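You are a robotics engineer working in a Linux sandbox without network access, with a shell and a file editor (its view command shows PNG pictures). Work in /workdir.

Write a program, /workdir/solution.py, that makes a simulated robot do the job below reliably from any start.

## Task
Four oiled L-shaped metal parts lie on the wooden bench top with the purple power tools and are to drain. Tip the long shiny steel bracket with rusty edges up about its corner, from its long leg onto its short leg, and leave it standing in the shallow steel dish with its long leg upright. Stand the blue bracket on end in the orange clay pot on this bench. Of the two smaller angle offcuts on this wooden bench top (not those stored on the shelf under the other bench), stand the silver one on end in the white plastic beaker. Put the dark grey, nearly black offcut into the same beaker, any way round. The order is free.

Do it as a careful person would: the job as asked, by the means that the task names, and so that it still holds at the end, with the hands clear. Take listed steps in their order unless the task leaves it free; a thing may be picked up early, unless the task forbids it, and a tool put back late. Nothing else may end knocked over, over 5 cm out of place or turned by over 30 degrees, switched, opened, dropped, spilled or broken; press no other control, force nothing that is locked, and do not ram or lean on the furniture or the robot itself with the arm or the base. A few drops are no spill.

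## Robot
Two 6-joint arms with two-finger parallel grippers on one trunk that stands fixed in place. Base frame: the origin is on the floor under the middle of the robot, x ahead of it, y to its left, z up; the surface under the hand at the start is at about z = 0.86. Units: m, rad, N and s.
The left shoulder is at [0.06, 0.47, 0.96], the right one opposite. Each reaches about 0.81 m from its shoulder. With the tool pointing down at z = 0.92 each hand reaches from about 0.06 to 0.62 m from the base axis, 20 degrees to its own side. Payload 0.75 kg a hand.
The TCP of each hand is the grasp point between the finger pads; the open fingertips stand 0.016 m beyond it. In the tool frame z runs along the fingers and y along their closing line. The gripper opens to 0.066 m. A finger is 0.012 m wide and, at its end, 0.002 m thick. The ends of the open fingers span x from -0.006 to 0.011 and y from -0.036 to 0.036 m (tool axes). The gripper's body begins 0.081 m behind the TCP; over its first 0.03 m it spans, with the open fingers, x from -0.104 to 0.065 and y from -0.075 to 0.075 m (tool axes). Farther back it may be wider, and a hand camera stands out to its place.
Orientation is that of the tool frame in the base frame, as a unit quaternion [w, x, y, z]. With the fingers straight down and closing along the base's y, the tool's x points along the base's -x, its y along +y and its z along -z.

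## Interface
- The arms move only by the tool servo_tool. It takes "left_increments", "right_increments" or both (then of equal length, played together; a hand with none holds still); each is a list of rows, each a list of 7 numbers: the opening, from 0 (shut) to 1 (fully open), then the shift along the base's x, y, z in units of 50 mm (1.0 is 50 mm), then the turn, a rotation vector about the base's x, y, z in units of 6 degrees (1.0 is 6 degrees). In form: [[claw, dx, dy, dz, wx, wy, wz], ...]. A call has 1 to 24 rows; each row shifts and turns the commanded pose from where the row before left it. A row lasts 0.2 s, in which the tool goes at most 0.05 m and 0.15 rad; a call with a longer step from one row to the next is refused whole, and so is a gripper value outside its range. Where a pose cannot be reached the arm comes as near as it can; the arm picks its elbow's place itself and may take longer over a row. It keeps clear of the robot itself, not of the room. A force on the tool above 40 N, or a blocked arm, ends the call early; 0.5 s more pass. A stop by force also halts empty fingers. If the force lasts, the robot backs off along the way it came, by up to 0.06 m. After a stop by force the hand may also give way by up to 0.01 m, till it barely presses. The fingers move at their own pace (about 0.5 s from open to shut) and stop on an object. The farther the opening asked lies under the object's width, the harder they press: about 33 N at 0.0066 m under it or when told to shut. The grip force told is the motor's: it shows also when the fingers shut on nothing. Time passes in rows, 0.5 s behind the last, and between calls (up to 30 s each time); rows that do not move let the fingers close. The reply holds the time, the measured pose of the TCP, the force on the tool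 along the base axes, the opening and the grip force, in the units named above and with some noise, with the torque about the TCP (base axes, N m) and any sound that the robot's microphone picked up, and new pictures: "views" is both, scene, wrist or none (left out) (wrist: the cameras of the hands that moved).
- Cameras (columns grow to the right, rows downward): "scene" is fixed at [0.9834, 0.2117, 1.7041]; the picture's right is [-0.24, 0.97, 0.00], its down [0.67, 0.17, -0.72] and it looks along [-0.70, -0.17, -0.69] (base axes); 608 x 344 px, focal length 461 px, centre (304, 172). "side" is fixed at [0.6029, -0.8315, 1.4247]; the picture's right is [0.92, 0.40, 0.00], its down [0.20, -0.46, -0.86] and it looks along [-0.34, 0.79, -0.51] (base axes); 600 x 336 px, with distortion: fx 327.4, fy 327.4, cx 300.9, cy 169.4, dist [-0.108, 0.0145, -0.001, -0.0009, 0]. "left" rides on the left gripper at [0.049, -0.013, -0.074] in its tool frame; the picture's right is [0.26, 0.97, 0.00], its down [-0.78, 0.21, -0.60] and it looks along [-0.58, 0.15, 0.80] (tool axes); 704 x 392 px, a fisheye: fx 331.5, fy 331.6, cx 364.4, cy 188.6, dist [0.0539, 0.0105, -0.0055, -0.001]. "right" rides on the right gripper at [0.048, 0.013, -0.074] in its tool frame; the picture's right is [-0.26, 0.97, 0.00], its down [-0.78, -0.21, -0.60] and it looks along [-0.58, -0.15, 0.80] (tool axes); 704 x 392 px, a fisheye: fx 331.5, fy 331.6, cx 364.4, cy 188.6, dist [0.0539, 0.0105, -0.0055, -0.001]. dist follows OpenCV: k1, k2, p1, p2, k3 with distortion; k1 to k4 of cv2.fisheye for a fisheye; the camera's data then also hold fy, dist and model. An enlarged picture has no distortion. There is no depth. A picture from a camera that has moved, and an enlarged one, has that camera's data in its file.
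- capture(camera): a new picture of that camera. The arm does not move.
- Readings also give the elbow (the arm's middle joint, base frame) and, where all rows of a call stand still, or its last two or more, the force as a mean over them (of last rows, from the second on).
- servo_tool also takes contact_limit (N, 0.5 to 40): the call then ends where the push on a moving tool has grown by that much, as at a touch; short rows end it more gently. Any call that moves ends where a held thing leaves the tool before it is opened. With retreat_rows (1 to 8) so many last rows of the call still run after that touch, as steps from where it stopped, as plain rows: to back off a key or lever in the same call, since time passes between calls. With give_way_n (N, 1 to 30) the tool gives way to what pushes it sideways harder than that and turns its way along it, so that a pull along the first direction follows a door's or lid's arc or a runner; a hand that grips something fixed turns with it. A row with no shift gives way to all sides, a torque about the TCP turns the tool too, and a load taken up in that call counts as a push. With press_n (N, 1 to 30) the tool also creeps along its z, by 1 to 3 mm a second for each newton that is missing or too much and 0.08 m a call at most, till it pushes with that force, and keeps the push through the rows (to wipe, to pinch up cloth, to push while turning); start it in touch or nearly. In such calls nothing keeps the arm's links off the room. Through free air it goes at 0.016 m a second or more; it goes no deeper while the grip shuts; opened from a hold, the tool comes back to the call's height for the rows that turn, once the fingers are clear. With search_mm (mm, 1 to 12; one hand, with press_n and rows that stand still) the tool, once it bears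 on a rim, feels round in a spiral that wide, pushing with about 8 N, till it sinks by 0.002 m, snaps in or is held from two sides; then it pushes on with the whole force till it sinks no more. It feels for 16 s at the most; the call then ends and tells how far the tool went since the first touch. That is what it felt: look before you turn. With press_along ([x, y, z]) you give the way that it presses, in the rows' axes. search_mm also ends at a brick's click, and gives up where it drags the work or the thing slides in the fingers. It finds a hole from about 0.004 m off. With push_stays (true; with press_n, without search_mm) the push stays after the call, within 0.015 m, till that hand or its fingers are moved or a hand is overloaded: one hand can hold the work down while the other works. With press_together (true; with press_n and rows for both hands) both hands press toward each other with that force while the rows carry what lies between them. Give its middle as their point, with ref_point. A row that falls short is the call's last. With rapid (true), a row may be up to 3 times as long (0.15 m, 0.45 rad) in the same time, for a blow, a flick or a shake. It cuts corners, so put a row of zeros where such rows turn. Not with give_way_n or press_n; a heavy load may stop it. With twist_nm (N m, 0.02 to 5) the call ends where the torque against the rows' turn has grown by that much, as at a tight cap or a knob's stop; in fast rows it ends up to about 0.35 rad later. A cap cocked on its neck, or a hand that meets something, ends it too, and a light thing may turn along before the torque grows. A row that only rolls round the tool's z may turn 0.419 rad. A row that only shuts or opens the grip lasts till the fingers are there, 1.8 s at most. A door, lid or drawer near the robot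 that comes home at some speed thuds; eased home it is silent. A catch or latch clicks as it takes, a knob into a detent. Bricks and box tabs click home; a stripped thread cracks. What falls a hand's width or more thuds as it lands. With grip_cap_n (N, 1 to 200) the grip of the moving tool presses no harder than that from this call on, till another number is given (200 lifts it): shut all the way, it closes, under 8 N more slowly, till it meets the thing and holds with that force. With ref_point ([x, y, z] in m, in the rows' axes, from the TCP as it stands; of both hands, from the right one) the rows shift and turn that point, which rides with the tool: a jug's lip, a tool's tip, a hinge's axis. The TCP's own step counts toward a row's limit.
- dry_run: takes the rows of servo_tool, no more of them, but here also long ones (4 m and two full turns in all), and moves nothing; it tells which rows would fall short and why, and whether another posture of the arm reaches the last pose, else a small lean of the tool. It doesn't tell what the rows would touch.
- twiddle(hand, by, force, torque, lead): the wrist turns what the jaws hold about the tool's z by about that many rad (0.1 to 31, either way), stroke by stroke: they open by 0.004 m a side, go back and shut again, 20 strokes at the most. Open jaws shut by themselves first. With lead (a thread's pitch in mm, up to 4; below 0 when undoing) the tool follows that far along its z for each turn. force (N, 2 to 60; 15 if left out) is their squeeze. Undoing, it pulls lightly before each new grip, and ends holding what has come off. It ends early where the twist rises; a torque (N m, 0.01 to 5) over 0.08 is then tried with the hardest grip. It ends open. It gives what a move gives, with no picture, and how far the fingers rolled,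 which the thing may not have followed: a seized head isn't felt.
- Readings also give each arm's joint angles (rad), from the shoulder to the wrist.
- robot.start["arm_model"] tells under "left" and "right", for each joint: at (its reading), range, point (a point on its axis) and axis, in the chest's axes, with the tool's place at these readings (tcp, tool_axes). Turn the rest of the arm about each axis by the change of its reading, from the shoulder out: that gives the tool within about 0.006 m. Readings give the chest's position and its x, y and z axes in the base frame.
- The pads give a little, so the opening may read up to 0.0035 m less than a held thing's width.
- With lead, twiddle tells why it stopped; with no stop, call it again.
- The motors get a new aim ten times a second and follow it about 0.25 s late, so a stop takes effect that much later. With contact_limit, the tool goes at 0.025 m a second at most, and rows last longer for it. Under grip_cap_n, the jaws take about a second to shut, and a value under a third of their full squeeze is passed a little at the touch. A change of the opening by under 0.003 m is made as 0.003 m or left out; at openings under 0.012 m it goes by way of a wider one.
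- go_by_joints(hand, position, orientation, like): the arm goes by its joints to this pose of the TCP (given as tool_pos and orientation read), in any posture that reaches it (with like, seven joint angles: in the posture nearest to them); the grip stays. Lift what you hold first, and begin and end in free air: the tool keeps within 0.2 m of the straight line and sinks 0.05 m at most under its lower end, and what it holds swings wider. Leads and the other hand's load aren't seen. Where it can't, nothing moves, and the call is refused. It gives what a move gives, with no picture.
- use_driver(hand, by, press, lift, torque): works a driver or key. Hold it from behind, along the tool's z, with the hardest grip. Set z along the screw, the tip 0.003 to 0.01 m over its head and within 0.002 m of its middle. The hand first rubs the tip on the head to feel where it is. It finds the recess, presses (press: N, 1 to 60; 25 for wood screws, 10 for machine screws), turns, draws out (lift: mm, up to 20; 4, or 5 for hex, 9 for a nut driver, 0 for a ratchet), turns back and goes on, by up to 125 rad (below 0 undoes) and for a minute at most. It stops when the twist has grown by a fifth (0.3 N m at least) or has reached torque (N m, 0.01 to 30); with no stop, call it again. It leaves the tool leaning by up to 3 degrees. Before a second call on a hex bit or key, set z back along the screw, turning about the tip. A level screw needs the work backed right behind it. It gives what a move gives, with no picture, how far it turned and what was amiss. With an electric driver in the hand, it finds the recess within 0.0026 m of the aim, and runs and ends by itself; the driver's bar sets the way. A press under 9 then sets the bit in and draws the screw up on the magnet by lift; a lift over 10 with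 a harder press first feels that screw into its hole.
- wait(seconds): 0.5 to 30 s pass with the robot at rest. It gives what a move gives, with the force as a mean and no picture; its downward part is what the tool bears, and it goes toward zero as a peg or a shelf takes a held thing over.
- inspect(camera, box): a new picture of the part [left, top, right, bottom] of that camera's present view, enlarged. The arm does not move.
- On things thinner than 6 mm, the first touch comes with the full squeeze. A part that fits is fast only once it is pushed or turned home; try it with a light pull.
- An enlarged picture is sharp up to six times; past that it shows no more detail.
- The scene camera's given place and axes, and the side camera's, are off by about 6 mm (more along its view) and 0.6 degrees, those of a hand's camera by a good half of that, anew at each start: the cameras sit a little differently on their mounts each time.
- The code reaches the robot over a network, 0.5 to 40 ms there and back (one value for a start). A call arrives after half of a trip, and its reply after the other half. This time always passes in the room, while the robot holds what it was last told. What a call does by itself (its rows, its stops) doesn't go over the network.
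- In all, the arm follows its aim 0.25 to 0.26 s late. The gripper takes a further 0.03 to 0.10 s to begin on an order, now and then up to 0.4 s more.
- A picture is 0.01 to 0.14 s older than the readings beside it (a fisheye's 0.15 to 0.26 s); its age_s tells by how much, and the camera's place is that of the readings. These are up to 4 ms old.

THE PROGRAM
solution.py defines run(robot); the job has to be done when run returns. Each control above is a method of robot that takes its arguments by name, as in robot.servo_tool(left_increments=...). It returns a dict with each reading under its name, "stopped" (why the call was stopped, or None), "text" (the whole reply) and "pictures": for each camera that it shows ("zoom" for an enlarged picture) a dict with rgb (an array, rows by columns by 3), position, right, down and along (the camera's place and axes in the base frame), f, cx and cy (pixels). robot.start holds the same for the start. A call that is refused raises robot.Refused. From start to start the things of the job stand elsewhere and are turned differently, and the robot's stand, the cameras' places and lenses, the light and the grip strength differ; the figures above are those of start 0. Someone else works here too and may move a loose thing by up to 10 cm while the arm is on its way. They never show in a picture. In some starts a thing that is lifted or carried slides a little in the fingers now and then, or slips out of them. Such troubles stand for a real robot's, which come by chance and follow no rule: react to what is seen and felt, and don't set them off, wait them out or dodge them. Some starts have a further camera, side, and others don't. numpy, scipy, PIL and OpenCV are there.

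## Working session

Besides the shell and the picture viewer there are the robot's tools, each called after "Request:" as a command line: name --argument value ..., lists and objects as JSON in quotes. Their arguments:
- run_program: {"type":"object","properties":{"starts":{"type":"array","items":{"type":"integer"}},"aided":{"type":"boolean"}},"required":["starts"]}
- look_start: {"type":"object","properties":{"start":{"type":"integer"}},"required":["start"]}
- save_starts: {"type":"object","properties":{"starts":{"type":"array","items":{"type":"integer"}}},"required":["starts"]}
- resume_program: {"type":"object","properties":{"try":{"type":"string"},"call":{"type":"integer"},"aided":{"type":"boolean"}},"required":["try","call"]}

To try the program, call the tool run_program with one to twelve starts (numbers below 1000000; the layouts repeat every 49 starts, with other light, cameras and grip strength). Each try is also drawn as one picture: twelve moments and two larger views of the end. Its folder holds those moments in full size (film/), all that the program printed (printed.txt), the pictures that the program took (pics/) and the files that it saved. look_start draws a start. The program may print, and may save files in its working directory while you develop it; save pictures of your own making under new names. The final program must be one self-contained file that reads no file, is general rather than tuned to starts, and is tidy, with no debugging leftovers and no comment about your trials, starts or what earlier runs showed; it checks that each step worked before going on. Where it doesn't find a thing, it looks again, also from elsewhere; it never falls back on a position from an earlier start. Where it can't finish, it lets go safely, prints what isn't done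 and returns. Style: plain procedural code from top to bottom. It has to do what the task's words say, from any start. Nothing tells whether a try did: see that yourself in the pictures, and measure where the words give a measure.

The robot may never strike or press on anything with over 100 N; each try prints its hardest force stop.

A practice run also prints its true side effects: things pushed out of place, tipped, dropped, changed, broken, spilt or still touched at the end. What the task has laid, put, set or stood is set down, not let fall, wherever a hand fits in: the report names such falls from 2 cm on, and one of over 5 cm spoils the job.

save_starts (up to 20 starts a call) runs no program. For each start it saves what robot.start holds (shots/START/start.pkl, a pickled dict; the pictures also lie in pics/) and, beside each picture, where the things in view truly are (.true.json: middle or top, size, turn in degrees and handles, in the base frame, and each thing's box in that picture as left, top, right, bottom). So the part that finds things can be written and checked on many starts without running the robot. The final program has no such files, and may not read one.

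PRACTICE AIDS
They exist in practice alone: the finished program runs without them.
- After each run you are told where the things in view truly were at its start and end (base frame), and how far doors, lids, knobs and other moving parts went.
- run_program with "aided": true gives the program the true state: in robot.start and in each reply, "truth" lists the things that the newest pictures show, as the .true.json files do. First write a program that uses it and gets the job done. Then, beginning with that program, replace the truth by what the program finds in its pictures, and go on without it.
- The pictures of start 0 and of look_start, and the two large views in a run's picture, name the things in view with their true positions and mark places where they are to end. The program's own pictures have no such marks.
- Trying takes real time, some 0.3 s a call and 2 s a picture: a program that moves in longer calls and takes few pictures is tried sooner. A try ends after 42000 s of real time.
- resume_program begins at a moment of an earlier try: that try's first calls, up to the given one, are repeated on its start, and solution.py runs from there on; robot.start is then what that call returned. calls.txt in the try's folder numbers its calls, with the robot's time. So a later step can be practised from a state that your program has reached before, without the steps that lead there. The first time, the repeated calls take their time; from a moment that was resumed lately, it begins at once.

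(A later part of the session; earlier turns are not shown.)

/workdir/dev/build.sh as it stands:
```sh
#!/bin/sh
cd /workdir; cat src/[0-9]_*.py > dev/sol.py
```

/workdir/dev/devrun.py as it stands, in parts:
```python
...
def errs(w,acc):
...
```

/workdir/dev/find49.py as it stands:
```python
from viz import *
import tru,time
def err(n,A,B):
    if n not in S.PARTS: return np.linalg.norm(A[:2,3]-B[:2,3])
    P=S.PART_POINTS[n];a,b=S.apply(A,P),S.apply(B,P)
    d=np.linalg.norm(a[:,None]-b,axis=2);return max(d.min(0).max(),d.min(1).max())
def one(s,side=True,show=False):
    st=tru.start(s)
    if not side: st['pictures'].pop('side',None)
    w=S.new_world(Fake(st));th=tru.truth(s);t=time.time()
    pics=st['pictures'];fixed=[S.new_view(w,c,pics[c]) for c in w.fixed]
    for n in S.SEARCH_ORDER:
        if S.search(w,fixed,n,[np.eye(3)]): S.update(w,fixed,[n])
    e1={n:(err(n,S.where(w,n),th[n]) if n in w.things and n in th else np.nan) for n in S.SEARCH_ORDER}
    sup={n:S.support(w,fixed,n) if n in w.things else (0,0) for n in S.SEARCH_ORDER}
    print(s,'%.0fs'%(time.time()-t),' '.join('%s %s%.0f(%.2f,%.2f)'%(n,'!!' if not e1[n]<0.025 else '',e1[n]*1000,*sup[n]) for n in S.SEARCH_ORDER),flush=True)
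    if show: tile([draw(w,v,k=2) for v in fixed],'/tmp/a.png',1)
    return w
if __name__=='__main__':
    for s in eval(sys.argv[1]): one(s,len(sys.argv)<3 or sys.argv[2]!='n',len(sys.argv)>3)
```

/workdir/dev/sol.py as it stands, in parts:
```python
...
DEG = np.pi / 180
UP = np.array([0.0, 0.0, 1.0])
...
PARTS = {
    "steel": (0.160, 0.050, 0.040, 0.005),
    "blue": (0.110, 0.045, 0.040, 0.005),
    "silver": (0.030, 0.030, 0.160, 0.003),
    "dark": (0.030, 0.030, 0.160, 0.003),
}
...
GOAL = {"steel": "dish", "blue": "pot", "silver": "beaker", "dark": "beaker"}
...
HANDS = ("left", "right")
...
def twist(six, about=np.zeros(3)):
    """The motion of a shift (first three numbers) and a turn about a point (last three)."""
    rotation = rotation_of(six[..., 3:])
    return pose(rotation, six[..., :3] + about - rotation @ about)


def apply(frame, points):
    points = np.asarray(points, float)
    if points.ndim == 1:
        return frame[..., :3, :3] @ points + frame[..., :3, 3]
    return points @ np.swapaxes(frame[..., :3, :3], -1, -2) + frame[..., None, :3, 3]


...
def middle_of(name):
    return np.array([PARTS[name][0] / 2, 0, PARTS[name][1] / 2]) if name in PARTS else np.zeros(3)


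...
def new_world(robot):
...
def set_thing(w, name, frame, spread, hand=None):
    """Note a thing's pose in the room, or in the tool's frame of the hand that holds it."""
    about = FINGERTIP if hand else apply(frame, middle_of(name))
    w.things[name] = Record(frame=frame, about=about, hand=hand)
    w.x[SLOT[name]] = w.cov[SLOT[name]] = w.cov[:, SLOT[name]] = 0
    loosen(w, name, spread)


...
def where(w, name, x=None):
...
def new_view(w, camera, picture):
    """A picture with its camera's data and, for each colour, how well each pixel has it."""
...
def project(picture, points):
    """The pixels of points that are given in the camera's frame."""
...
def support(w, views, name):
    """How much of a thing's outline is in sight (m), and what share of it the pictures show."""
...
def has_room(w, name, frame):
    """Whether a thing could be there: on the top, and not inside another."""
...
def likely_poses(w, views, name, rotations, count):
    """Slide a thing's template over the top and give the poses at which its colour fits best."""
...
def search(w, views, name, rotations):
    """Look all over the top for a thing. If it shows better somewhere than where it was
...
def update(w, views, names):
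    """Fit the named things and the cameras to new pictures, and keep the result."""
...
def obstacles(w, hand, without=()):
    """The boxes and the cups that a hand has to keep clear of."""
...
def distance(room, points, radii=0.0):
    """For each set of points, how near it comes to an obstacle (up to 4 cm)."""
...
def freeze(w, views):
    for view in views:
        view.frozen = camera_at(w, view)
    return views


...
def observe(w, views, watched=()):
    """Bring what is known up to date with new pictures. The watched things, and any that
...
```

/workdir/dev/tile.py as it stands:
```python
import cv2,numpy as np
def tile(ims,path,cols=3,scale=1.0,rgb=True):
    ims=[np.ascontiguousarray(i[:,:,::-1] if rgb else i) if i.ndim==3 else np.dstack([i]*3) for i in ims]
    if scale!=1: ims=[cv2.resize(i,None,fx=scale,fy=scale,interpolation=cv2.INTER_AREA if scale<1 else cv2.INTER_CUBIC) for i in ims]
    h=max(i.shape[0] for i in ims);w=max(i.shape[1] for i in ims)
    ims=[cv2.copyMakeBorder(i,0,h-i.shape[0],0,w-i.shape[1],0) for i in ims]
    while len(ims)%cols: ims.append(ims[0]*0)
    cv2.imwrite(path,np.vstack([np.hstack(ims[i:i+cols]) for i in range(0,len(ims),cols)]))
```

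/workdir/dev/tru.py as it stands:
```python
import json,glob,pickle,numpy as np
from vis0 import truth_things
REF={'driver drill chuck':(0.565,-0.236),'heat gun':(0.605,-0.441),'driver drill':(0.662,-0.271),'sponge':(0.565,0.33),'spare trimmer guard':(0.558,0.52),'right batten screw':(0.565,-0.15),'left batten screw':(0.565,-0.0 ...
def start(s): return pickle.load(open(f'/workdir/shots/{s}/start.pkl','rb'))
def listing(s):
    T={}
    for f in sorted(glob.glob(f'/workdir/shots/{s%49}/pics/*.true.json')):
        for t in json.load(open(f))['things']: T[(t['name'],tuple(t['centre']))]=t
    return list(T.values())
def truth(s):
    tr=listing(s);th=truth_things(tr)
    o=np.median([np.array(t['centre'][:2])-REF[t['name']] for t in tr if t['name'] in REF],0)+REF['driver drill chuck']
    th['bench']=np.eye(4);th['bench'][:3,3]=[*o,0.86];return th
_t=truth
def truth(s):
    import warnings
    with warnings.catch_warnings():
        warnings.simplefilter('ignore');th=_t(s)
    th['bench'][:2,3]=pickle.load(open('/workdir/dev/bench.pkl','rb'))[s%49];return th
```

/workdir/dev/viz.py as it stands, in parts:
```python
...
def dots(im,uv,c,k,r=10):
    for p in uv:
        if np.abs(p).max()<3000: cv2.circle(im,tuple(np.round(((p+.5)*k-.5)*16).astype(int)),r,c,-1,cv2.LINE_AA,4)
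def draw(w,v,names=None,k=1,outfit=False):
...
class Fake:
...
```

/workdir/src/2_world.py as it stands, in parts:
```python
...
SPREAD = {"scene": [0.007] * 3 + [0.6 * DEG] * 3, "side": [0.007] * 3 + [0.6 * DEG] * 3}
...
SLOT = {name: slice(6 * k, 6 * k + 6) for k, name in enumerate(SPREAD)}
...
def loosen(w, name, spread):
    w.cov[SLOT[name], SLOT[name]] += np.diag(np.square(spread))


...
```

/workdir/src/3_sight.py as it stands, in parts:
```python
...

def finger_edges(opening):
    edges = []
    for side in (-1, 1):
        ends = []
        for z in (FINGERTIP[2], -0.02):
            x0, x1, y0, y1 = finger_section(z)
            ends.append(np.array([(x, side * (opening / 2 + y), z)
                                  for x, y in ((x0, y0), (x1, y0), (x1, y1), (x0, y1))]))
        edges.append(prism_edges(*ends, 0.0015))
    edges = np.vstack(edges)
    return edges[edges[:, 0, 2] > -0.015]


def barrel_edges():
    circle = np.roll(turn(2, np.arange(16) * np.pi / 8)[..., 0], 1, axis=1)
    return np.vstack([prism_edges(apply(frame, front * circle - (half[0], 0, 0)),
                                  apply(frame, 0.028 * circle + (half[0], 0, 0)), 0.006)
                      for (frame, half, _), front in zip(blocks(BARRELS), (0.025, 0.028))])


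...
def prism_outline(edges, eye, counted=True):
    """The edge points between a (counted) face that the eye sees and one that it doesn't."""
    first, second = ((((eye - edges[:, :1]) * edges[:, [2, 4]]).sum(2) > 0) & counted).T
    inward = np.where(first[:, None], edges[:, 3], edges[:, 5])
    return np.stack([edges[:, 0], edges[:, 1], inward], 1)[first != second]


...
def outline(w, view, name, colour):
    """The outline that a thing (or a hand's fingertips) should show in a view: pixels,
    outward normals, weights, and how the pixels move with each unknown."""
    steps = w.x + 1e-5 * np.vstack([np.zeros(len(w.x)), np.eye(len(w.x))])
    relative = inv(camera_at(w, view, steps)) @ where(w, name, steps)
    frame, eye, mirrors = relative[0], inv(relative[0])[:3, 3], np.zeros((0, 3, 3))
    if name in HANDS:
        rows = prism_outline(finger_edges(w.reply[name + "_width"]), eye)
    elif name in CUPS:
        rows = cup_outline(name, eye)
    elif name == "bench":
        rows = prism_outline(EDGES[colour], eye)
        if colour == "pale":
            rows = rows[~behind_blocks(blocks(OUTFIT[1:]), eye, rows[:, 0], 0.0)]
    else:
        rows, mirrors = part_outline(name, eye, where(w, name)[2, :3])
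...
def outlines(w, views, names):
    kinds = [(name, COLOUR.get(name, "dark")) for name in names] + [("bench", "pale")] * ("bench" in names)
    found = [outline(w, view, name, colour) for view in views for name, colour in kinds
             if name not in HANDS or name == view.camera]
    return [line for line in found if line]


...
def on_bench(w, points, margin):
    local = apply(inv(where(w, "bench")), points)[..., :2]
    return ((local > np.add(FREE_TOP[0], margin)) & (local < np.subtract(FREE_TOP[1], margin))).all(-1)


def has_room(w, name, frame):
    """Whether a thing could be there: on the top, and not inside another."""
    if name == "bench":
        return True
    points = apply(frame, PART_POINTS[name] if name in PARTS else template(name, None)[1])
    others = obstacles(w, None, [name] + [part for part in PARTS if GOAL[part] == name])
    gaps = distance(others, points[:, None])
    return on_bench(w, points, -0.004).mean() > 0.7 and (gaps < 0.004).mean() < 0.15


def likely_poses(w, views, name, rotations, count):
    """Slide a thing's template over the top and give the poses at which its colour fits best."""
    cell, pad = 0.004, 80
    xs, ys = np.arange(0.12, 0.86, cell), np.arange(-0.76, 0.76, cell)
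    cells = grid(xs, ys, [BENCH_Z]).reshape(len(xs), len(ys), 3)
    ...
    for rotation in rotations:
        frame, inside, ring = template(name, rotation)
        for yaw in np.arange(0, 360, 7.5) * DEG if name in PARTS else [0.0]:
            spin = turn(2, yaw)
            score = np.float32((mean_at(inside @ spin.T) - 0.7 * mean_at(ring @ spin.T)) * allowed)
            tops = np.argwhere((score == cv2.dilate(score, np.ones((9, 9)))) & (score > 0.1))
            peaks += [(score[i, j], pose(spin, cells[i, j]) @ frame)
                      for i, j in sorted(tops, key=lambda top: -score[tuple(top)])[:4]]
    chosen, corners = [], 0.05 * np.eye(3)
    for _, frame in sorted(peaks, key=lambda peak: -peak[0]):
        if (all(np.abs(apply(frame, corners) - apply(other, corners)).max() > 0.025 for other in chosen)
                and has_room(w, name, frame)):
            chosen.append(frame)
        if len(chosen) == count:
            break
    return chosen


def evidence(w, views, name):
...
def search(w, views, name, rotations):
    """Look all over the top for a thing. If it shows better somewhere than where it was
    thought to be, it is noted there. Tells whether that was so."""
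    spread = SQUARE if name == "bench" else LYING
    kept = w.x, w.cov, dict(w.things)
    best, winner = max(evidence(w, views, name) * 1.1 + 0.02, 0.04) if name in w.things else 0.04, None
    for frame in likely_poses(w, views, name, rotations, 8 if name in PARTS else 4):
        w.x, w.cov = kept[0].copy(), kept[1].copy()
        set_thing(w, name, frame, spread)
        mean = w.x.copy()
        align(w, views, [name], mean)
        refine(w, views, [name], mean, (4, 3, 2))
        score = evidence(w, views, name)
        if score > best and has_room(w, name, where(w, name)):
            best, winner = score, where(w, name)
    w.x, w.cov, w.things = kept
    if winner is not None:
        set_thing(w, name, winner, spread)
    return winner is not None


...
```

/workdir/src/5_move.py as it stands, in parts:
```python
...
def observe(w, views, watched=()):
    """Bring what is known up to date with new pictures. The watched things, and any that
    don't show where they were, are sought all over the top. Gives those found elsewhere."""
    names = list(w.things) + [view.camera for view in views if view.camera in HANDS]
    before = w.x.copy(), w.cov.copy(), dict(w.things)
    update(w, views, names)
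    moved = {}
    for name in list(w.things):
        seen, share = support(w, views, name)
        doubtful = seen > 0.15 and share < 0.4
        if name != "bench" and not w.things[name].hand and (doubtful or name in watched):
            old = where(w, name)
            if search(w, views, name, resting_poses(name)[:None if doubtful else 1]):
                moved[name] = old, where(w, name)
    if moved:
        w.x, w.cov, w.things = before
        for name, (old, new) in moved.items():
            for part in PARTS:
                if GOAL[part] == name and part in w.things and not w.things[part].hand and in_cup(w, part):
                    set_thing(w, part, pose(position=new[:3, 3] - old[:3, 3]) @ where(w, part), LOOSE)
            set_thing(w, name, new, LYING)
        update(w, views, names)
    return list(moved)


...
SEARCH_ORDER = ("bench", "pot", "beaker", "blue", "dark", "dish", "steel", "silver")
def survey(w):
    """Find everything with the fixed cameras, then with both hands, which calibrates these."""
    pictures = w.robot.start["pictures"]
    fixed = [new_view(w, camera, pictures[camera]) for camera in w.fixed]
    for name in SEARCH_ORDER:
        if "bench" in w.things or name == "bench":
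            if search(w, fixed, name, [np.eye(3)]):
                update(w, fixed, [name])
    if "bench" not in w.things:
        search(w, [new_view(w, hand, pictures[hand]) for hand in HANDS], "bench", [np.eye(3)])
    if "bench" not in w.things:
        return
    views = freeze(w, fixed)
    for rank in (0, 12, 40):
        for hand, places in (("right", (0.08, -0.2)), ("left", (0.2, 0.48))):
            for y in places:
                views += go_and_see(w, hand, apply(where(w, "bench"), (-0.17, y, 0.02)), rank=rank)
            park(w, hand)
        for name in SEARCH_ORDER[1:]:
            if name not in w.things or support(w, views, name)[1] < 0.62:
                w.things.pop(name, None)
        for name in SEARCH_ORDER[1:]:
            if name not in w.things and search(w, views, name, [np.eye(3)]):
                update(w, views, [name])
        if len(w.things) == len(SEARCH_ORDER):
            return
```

View /tmp/b.png

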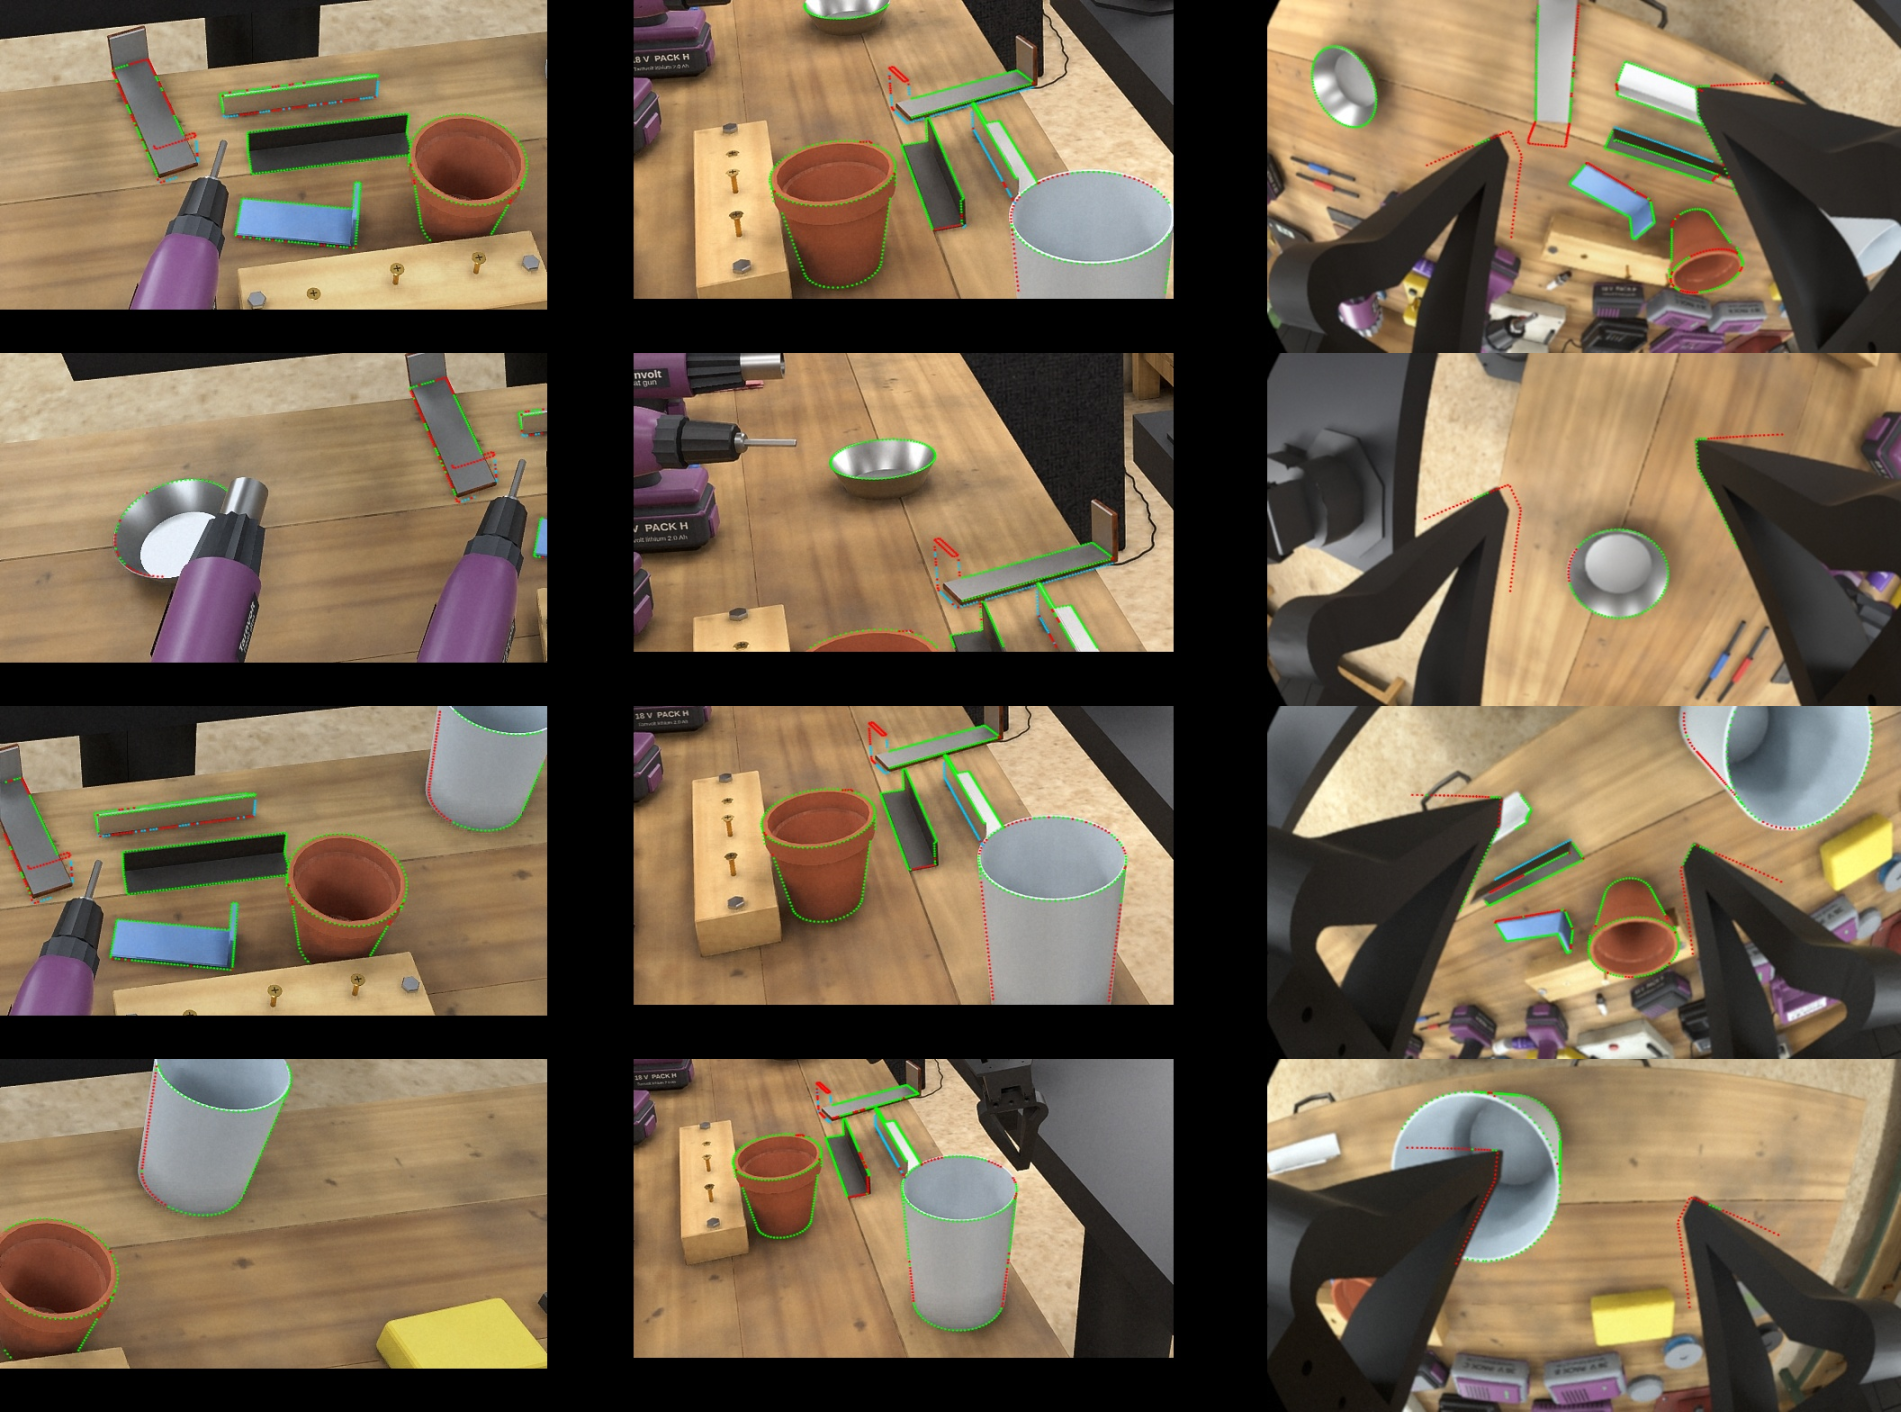

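View /tmp/a.png

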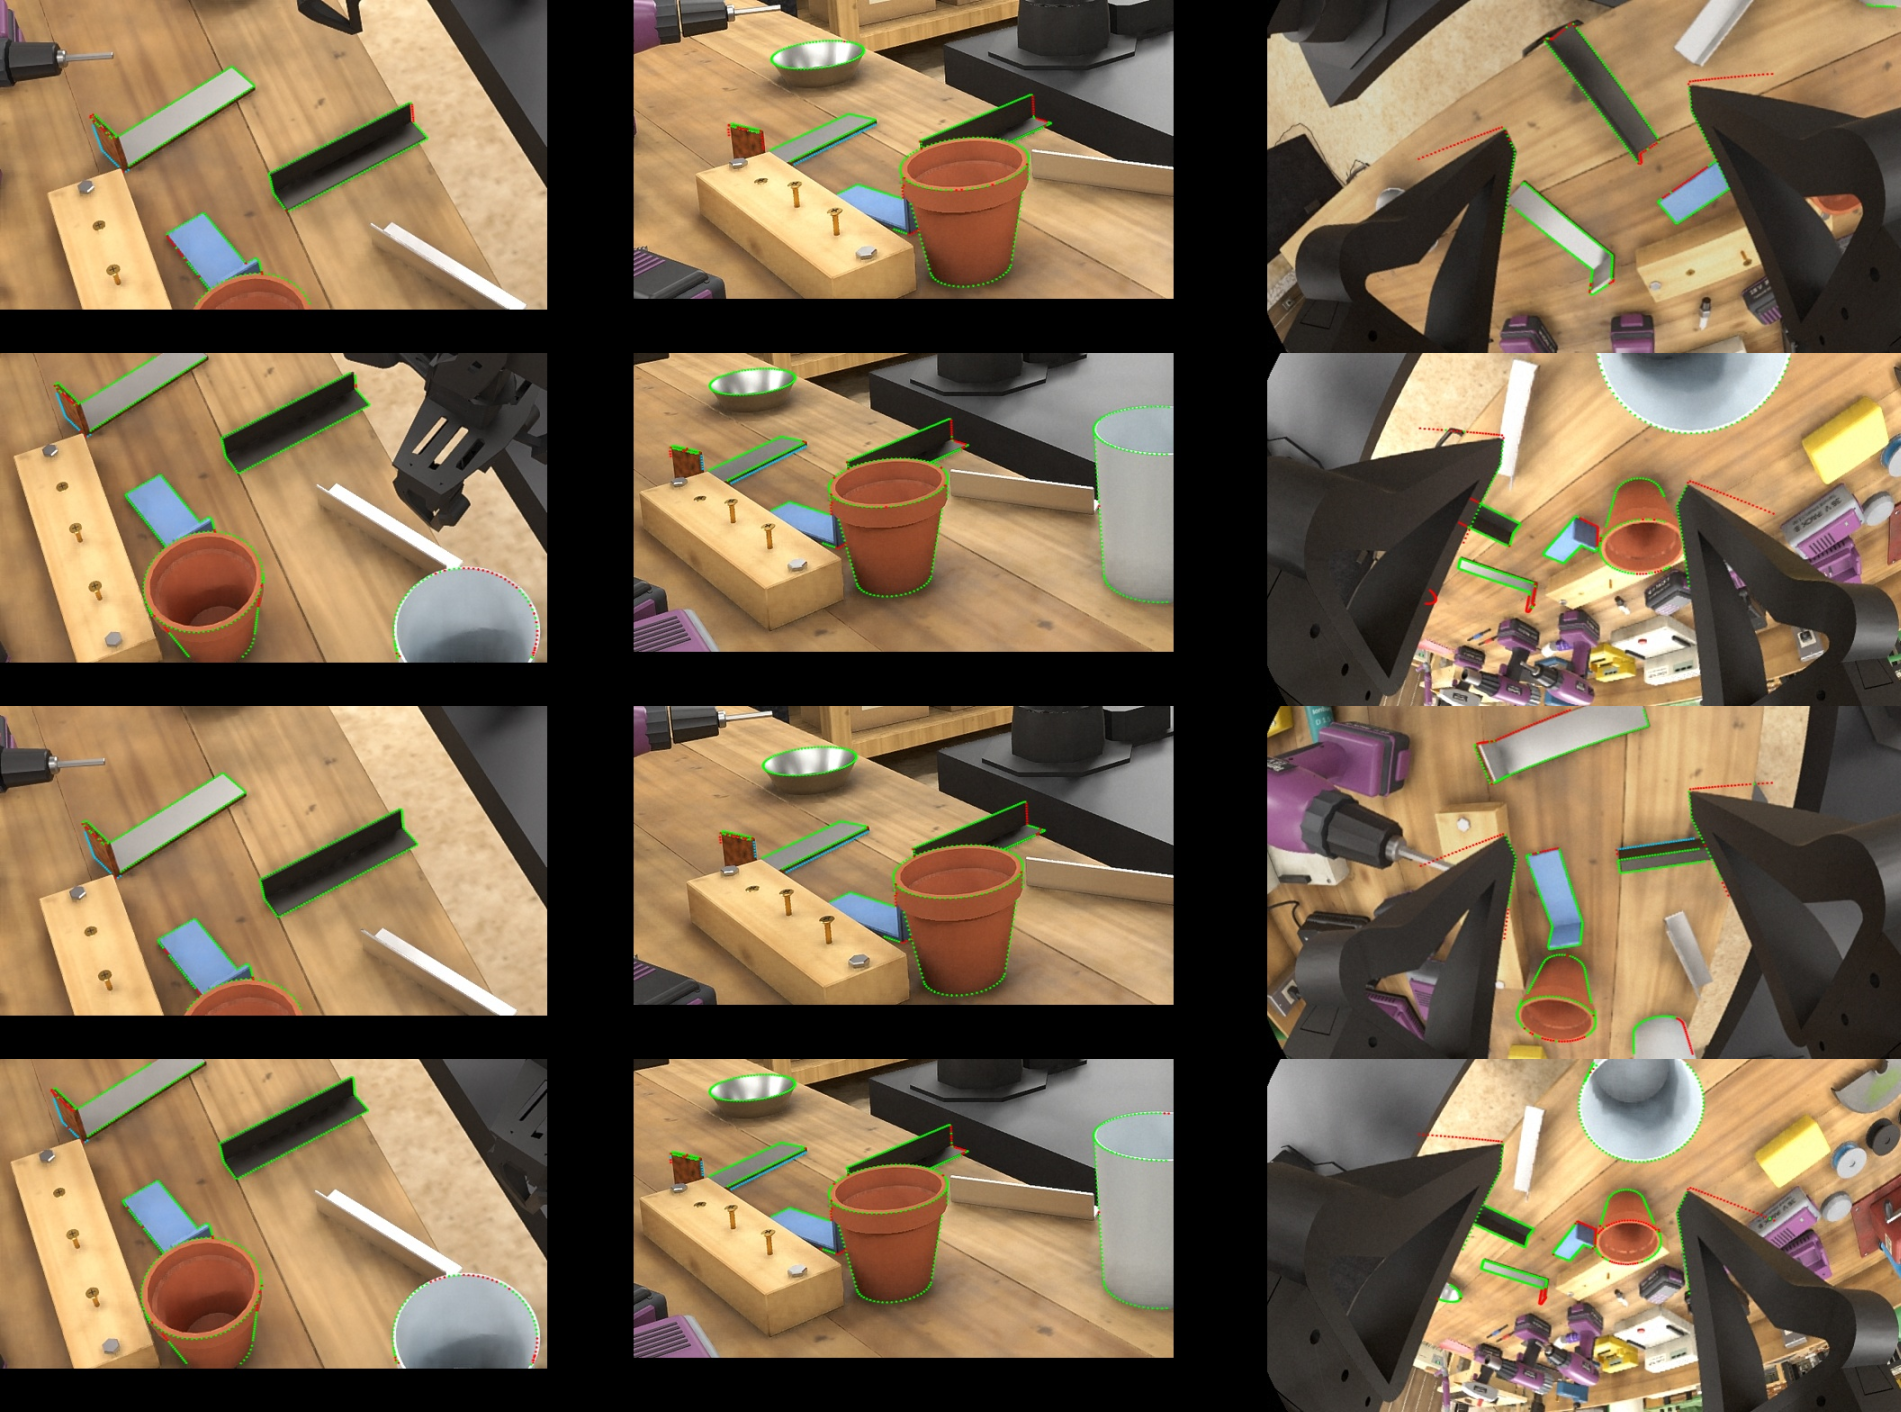

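```bash
cd /workdir/dev; export OMP_NUM_THREADS=1 OPENBLAS_NUM_THREADS=1; cat > fing.py <<'E'
from viz import *
import tru,os
from scipy.optimize import least_squares
from scipy.ndimage import map_coordinates
from scipy.sparse import lil_matrix
D=[]
for s in sorted(map(int,os.listdir('../shots'))):
    st=tru.start(s);w=S.new_world(Fake(st))
    for h in S.HANDS:
        v=S.new_view(w,h,st['pictures'][h]);g=v.image.mean(2)
        big=cv2.resize(g,None,fx=2,fy=2,interpolation=cv2.INTER_CUBIC);lo=np.percentile(g[250:,:150],30);hi=np.median(g[:200,250:450])
        m=np.uint8(big<(lo+hi)/2);m=cv2.morphologyEx(m,cv2.MORPH_OPEN,np.ones((5,5),np.uint8))
        sd=(cv2.distanceTransform(1-m,cv2.DIST_L2,5)-cv2.distanceTransform(m,cv2.DIST_L2,5));sd=(sd-0.5*np.sign(sd))/2
        D.append((s,h,{k:x for k,x in v.picture.items() if k!='rgb'},v.frame,cv2.GaussianBlur(sd,(0,0),1).astype(np.float16),st[h+'_width'],v.picture['rgb'] if len(D)<6 else None))
def model(p,o):
    x0,x1,xo,x1b,y0b,xr=p;t=np.linspace(0.08,0.92,8)[:,None];P=[]
    for a,b in (((x0,0,16.5),(x1,0,16.5)),((x1,0,16.5),(x1b,y0b,-15)),((xo,1.2,16.5),(xr,14,-15))): P.append(np.array(a)*(1-t)+np.array(b)*t)
    P=np.vstack(P)/1000+(0,o/2,0);return np.vstack([P,P*(1,-1,1)])
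def pix(d,p,e): return S.project(d[2],S.apply(S.inv(S.twist(e*[.001,.001,.001,S.DEG,S.DEG,S.DEG],d[3][:3,3])@d[3]),model(p,d[5])))
def res1(d,p,e):
    uv=(pix(d,p,e)+.5)*2-.5;return np.append(map_coordinates(d[4].astype(np.float32) if d[4].dtype!=np.float32 else d[4],uv.T[::-1],order=1,mode='nearest'),e/[4,4,4,.35,.35,.35]*.5)
D=[(*d[:4],d[4].astype(np.float32),*d[5:]) for d in D]
p=np.array([-2.5,8.5,-2.5,19.8,2.4,0.]);E=np.zeros((len(D),6))
def fitall(p,E,f): return np.array([least_squares(lambda e:res1(d,p,e),e,loss='soft_l1',f_scale=f,diff_step=None,x_scale=[1,1,1,.1,.1,.1]).x for d,e in zip(D,E)])
for f in (4,2,1,1,1,1):
    E=fitall(p,E,f)
    H=np.diag([1e-2]*4+[100,1e-2]);g=np.zeros(6);rs=[]
    for d,e in zip(D,E):
        r=res1(d,p,e);Jp=np.array([(res1(d,p+.05*k,e)-r)/.05 for k in np.eye(6)]).T;Je=np.array([(res1(d,p,e+.02*k)-r)/.02 for k in np.eye(6)]).T
        W=1/np.sqrt(1+(r/f)**2);W[-6:]=1;rs.append(np.median(np.abs(r[:-6])))
        if rs[-1]>1.5*f: continue
        A=Je.T@(W[:,None]*Je);B=Jp.T@(W[:,None]*Je);H=H+Jp.T@(W[:,None]*Jp)-B@np.linalg.solve(A,B.T);g+=Jp.T@(W*r)-B@np.linalg.solve(A,Je.T@(W*r))
    p=p-np.linalg.solve(H,g);print(p.round(2),'med res',np.median(rs).round(2),(np.array(rs)>1).sum(),'mean L',E[::2].mean(0).round(2),'R',E[1::2].mean(0).round(2),'sd',E.std(0).round(2))
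ims=[]
for d,e in list(zip(D,E))[:4]:
    im=cv2.resize(d[6],None,fx=2,fy=2);dots(im,pix(d,p,e),(0,255,0),2,20);ims.append(im[100:560,250:1200])
tile(ims,'/tmp/a.png',2,0.8)
E
python fing.py &
cat > t6.py <<'E'
from viz import *
import pickle,tru,glob
def load(d,i):
    s,vs,watched,truth=pickle.load(open(glob.glob('/workdir/runs/'+d)[-1]+'/obs_%02d.pkl'%i,'rb'));w=S.Record(**s,robot=None)
    return w,[S.new_view(w,c,p) for c,p in vs],watched,truth
if __name__=='__main__':
    w,views,_,tr=load('010_start37',4);S.observe(w,views);th=tru.truth(37)
    print(th['silver'][:3,3],S.where(w,'bench')[:3,3],S.has_room(w,'silver',th['silver']))
    for F in S.likely_poses(w,views,'silver',[np.eye(3)],8): print(F[:3,3].round(3),F[:2,0].round(2))
    S.set_thing(w,'silver',th['silver'],S.LYING);S.update(w,views,['silver']);print(S.support(w,views,'silver'))
E
python t6.py; wait
```

```text
[ 0.35224421 -0.03395793  0.86      ] [ 0.61918389 -0.28558225  0.85992116] True
[ 0.335 -0.039  0.86 ] [0.87 0.5 ]
[ 0.346 -0.03   0.86 ] [-0.92 -0.38]
[0.322 0.024 0.86 ] [-0.97 -0.26]
[ 0.33  -0.004  0.86 ] [-0.97 -0.26]
[ 0.373 -0.568  0.86 ] [-0.61  0.79]
[ 0.393 -0.586  0.86 ] [ 0.99 -0.13]
[ 0.419 -0.58   0.86 ] [-1.  0.]
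[ 0.392 -0.543  0.86 ] [-0.79 -0.61]
(np.float64(1.1975320754716983), np.float64(0.939166278868027))
[ 2.02 13.38 -4.97 23.13  3.36  1.05] med res 4.58 118 mean L [ 0.53 -0.17  0.05  0.04  0.03 -0.03] R [ 0.54  0.06 -0.08 -0.04  0.02  0.06] sd [1.05 1.   0.63 0.21 0.18 0.26]
[ 2.74 13.65 -6.09 23.15  4.22  0.38] med res 3.53 114 mean L [ 2.84  0.08  0.24  0.07  0.12 -0.06] R [ 3.04  0.08 -0.   -0.09  0.08  0.09] sd [2.69 1.98 1.4  0.37 0.37 0.34]
[ 1.92 12.58 -7.81 21.97  4.55 -1.35] med res 2.48 110 mean L [ 3.76  0.01  0.22  0.03  0.1  -0.11] R [ 3.73  0.01  0.04 -0.08  0.06  0.14] sd [2.9  2.2  1.91 0.38 0.44 0.38]
[  0.31  10.84 -10.12  20.18   4.92  -4.02] med res 1.87 104 mean L [ 3.6  -0.05 -0.09  0.03  0.07 -0.17] R [ 3.31 -0.07 -0.25 -0.08  0.04  0.17] sd [2.79 2.25 2.19 0.43 0.52 0.4 ]
[ -0.38  10.1  -11.35  19.37   5.2   -6.36] med res 2.19 101 mean L [ 2.46 -0.19 -0.46  0.05  0.08 -0.18] R [ 2.19  0.08 -0.38 -0.08 -0.04  0.22] sd [2.58 2.34 2.43 0.47 0.63 0.45]
[ -0.85   9.64 -11.5   18.72   5.63 -10.06] med res 1.56 92 mean L [ 2.13 -0.39 -0.59  0.07 -0.06 -0.19] R [ 1.62 -0.05 -0.73 -0.12 -0.02  0.26] sd [2.72 2.33 3.33 0.6  0.58 0.49]
```

View /tmp/a.png

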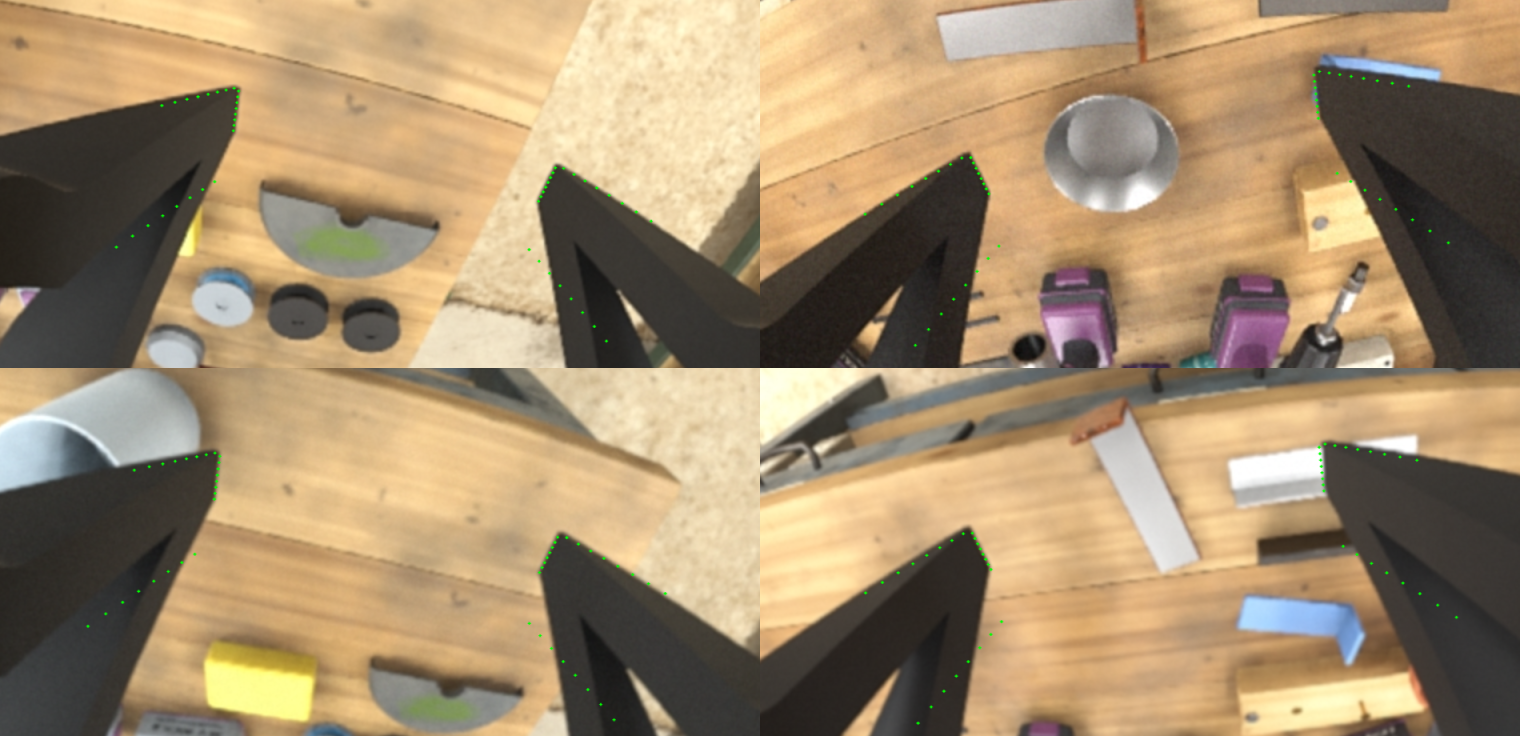

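```bash
cd /workdir/dev; export OMP_NUM_THREADS=1 OPENBLAS_NUM_THREADS=1; sed -i 's/((xo,1.2,16.5),(xr,14,-15))/((x0,0,16.5),(xr,y0b,-15))/; s/p=np.array(\[-2.5,8.5,-2.5,19.8,2.4,0.\])/p=np.array([-1.5,9.5,0,19,3,-13.])/; s/H=np.diag(\[1e-2\]\*4+\[100,1e-2\])/H=np.diag([1e-2]*6)/' fing.py; python fing.py &
grep -v '^$' ../runs/010_start37/printed.txt | tail -8 | cut -c1-300
python - <<'E'
from t6 import *
st=tru.start(37);views=[]
for i in range(4):
    w,vs,_,tr=load('010_start37',i);S.observe(w,vs);views+=S.freeze(w,vs)
import time;t=time.time()
for F in S.likely_poses(w,views,'silver',[np.eye(3)],8): print(F[:3,3].round(3),F[:2,0].round(2))
print(time.time()-t)
print(S.search(w,views,'silver',[np.eye(3)]),time.time()-t)
S.set_thing(w,'silver',tru.truth(37)['silver'],S.LYING);S.update(w,views,['silver']);print(S.support(w,views,'silver'),S.has_room(w,'silver',S.where(w,'silver')),S.where(w,'silver')[:3,3])
E
wait
```

```text
      post pot(1 1 0) beaker(3 1 0) blue(2 1 1 y-0) dark(2 2 -0 y-0) dish(3 3 -0) steel(3 0 0 y0)
      sup  bench 1.24/0.64 pot 1.41/0.87 beaker 1.85/0.78 blue 0.27/0.72 dark 0.30/0.82 dish 0.39/0.55 steel 0.06/0.94 left 0.16/0.53
[53 t128] park left
[53 t128] travel left
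      off [-0.7 -0.5 -1.4] lag [-0.2 -0.6 -0.8] w 0.0660 F [2.4, 0.3, -7.4] calls-> 54
final pot(1 1 0) beaker(3 1 0) dark(2 2 -0 y-0) dish(3 3 -0) steel(3 0 0 y0) blue(3 1 1 y-0)
{'scene': array([  0.4,  12.5,  11.6, -11.3,   6.3,  -8.7]), 'side': array([ 0.3, -1.4,  3.7,  2.2, -0.5,  1.6]), 'left joints': array([ 0.3, -0.7,  0.3, -1.1, -1.1,  2.3]), 'left base': array([ 1.2, -1.5, -5.8, -0.6,  0.2, -0.1]), 'left drift': array([-0.1, -0. , -0.1,  0.3, -0.2,  0.1]), 'left': a
END calls 54 t 132.0 real 303 
[ -0.89   9.42   0.    18.98   2.88 -11.98] med res 0.94 58 mean L [ 0.26 -0.21  0.31  0.14  0.12 -0.21] R [ 0.07 -0.09  0.21 -0.07  0.19  0.33] sd [1.86 1.41 1.65 0.49 0.35 0.46]
[ -1.42   8.74   0.    18.57   2.41 -11.56] med res 0.52 24 mean L [ 0.3  -0.1   0.34  0.22  0.11 -0.29] R [ 0.16 -0.18  0.11 -0.19  0.13  0.48] sd [2.32 1.59 2.44 0.57 0.39 0.56]
[ -1.83   8.27   0.    18.26   2.08 -11.3 ] med res 0.42 13 mean L [ 0.04 -0.11  0.19  0.24  0.02 -0.4 ] R [-0.24 -0.22  0.06 -0.23  0.04  0.53] sd [2.51 1.7  2.86 0.59 0.42 0.64]
[ -2.06   8.     0.    18.08   1.79 -11.  ] med res 0.4 9 mean L [-0.24 -0.1   0.3   0.24 -0.08 -0.47] R [-0.57 -0.18 -0.07 -0.24  0.01  0.6 ] sd [2.47 1.94 3.03 0.58 0.5  0.7 ]
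[ -2.75   7.31   0.    17.47   1.6  -11.29] med res 0.36 8 mean L [-0.53  0.01  0.32  0.27 -0.05 -0.48] R [-0.75 -0.17 -0.19 -0.28 -0.03  0.66] sd [2.49 1.98 3.11 0.61 0.48 0.73]
[ -3.26   6.79   0.    17.     1.45 -11.51] med res 0.35 5 mean L [-1.2   0.19  0.53  0.37 -0.11 -0.49] R [-1.26 -0.23 -0.14 -0.32 -0.15  0.67] sd [2.56 2.01 3.35 0.67 0.53 0.73]
[ 0.335 -0.039  0.86 ] [0.87 0.5 ]
[ 0.393 -0.556  0.86 ] [1. 0.]
[ 0.423 -0.544  0.86 ] [-1.  0.]
[ 0.409 -0.535  0.86 ] [-0.87  0.5 ]
[ 0.402 -0.556  0.86 ] [-0.97  0.26]
[ 0.381 -0.529  0.86 ] [ 0.71 -0.71]
[ 0.359 -0.544  0.86 ] [ 0.61 -0.79]
[ 0.373 -0.568  0.86 ] [-0.61  0.79]
3.111032724380493
False 14.02735710144043
(np.float64(2.633924528301887), np.float64(0.8746356380185407)) True [ 0.35752745 -0.03465429  0.85986784]
```

```bash
cd /workdir; python - <<'E'
p='src/3_sight.py';s=open(p).read()
a=s.index('def finger_edges(');b=s.index('def barrel_edges(')
s=s[:a]+'''def finger_outline(opening):
    """The edges of the open fingers' inner faces, as their own camera sees them."""
    corners = np.array([(-0.0113, 0.0021, -0.015), (-0.0019, 0, 0.0165),
                        (0.0083, 0, 0.0165), (0.0183, 0.0021, -0.015)]) + (0, opening / 2, 0)
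    rows = []
    for start, end, count in zip(corners, corners[1:], (16, 8, 16)):
        points = np.linspace(start, end, count + 2)[1:-1]
        rows += [(point, points[1] - points[0], corners.mean(0) + (0, 0.01, 0) - point) for point in points]
    return np.vstack([rows, np.multiply(rows, (1, -1, 1))])


'''+s[b:]
s=s.replace('rows = prism_outline(finger_edges(w.reply[name + "_width"]), eye)','rows = finger_outline(w.reply[name + "_width"])')
s=s.replace('''             if name not in HANDS or name == view.camera]''','''             if name not in HANDS or (name == view.camera and w.reply[name + "_width"] > 0.06)]''')
s=s.replace('''    others = obstacles(w, None, [name] + [part for part in PARTS if GOAL[part] == name])
    gaps = distance(others, points[:, None])
    return on_bench(w, points, -0.004).mean() > 0.7 and (gaps < 0.004).mean() < 0.15
''','''    others = obstacles(w, None, [name] + [part for part in PARTS if GOAL[part] == name])
    gaps = np.min([distance(others, points[:, None])]
                  + [norm(points[:, :2] - cup[:2, 3], axis=1) - 0.035 for _, cup in others.cups], 0)
    return on_bench(w, points, -0.004).mean() > 0.7 and (gaps < 0.004).mean() < 0.12


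def end_for_end(name, frame):
    return twist(np.append(np.zeros(3), np.pi * UP), apply(frame, middle_of(name))) @ frame
''')
s=s.replace('''    chosen, corners = [], 0.05 * np.eye(3)
    for _, frame in sorted(peaks, key=lambda peak: -peak[0]):
        if (all(np.abs(apply(frame, corners) - apply(other, corners)).max() > 0.025 for other in chosen)
                and has_room(w, name, frame)):
            chosen.append(frame)
        if len(chosen) == count:
            break
    return chosen
''','''    chosen, corners = [], 0.05 * np.eye(3)
    peaks.sort(key=lambda peak: -peak[0])
    for score, frame in peaks:
        if len(chosen) >= count or (chosen and score < 0.45 * peaks[0][0]):
            break
        if (all(np.abs(apply(frame, corners) - apply(other, corners)).max() > 0.025 for other in chosen)
                and has_room(w, name, frame)):
            chosen += [frame] + [end_for_end(name, frame)] * (name in PARTS)
    return chosen
''')
s=s.replace('''    for frame in likely_poses(w, views, name, rotations, 8 if name in PARTS else 4):''','''    for frame in likely_poses(w, views, name, rotations, 10 if name in PARTS else 4):''')
open(p,'w').write(s)
p='src/5_move.py';s=open(p).read()
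s=s.replace('''        for name in SEARCH_ORDER[1:]:
            if name not in w.things or support(w, views, name)[1] < 0.62:
                w.things.pop(name, None)
        for name in SEARCH_ORDER[1:]:
            if name not in w.things and search(w, views, name, [np.eye(3)]):
                update(w, views, [name])
''','''        for name in SEARCH_ORDER[1:]:
            if name in w.things and support(w, views, name)[1] < 0.72:
                del w.things[name]
        for name in SEARCH_ORDER[1:]:
            if name not in w.things and search(w, views, name, [np.eye(3)]):
                update(w, views, [name])
                loosen(w, name, NUDGED)
''')
s=s.replace('''    before = w.x.copy(), w.cov.copy(), dict(w.things)
    update(w, views, names)
''','''    for name in watched:
        if not w.things[name].hand:
            loosen(w, name, NUDGED)
    before = w.x.copy(), w.cov.copy(), dict(w.things)
    update(w, views, names)
''')
s=s.replace('doubtful = seen > 0.15 and share < 0.4','doubtful = seen > 0.2 and share < 0.5')
open(p,'w').write(s)
p='src/2_world.py';s=open(p).read()
s=s.replace('LOOSE = ','NUDGED = [0.002, 0.002, 0.0, 0.0, 0.0, DEG]\nLOOSE = ')
open(p,'w').write(s)
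E
sh dev/build.sh; cd dev; export OMP_NUM_THREADS=1 OPENBLAS_NUM_THREADS=1; cat > t7.py <<'E'
from t6 import *
import devrun
ims=[]
for d,i in (('010_start1',0),('010_start1',3),('010_start37',0),('010_start25',2)):
    w,vs,_,tr=load(d,i);h=vs[-1].camera
    sp=np.concatenate(list(S.SPREAD.values()))
    for k in S.SPREAD:
        if k.startswith(h): w.x[S.SLOT[k]]=0;w.cov[S.SLOT[k]]=0;w.cov[:,S.SLOT[k]]=0;S.loosen(w,k,S.SPREAD[k])
    S.observe(w,vs,['steel']);print(devrun.errs(w,tr),S.support(w,vs,h),w.x[S.SLOT[h]].round(4));ims.append(draw(w,vs[-1]))
tile(ims,'/tmp/a.png',2)
E
python t7.py & python find49.py '[1,25,37,39,3]' | sed 's/([0-9.]*,/(/g'; wait
```

```text
pot(-4 -1 0) beaker(-3 2 0) blue(-5 -1 1 y-1) dark(-4 -1 -0 y-0) dish(-7 -0 -1) steel(-6 -0 0 y-0) silver(-4 -1 -0 y0) (np.float64(0.14247309615648396), np.float64(0.828587814517073)) [-0.0017 -0.0019  0.0046  0.     -0.0014 -0.0005]
pot(-3 -1 0) beaker(-2 1 0) blue(-4 -2 1 y-1) dark(-3 -1 -0 y-0) dish(-5 -1 -1) steel(1 -1 0 y-0) silver(-3 -1 -0 y0) (np.float64(0.14247309615648396), np.float64(0.87726774947528)) [-0.0009 -0.0017  0.0027  0.0013 -0.0021  0.0005]
pot(5 -1 0) beaker(7 -1 0) blue(6 -1 1 y-0) dark(7 0 -0 y-0) dish(9 2 -0) steel(7 -2 -0 y0) (np.float64(0.14247309615648396), np.float64(0.9347220832026479)) [ 0.0004 -0.0013 -0.0033  0.0003  0.0041  0.0008]
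pot(2 3 0) beaker(2 1 0) blue(1 2 1 y-0) dark(2 16 -0 y0) dish(2 3 -1) steel(2 0 0 y0) silver(1 1 -0 y0) (np.float64(0.14247309615648396), np.float64(0.3698460439704294)) [ 0.002  -0.0044  0.0009 -0.0006 -0.0043  0.0005]
1 14s bench 6(0.83) pot 3(0.78) beaker 3(0.91) blue 9(0.88) dark 4(0.95) dish 7(0.99) steel !!45(0.77) silver 5(0.91)
25 14s bench 3(0.84) pot 2(0.79) beaker 2(0.96) blue 6(0.92) dark 22(0.51) dish 3(0.97) steel 2(0.81) silver 3(0.93)
37 13s bench 13(0.86) pot 11(0.81) beaker 13(0.93) blue 11(0.79) dark 15(0.87) dish 17(0.98) steel 14(0.87) silver 15(0.90)
39 13s bench 4(0.74) pot 6(0.84) beaker 6(0.96) blue 5(0.76) dark 3(0.62) dish 4(1.00) steel 7(0.94) silver !!351(0.81)
3 14s bench 4(0.85) pot 6(0.83) beaker 5(0.96) blue 4(0.94) dark 6(0.60) dish 4(0.99) steel 2(0.88) silver 5(0.98)
```

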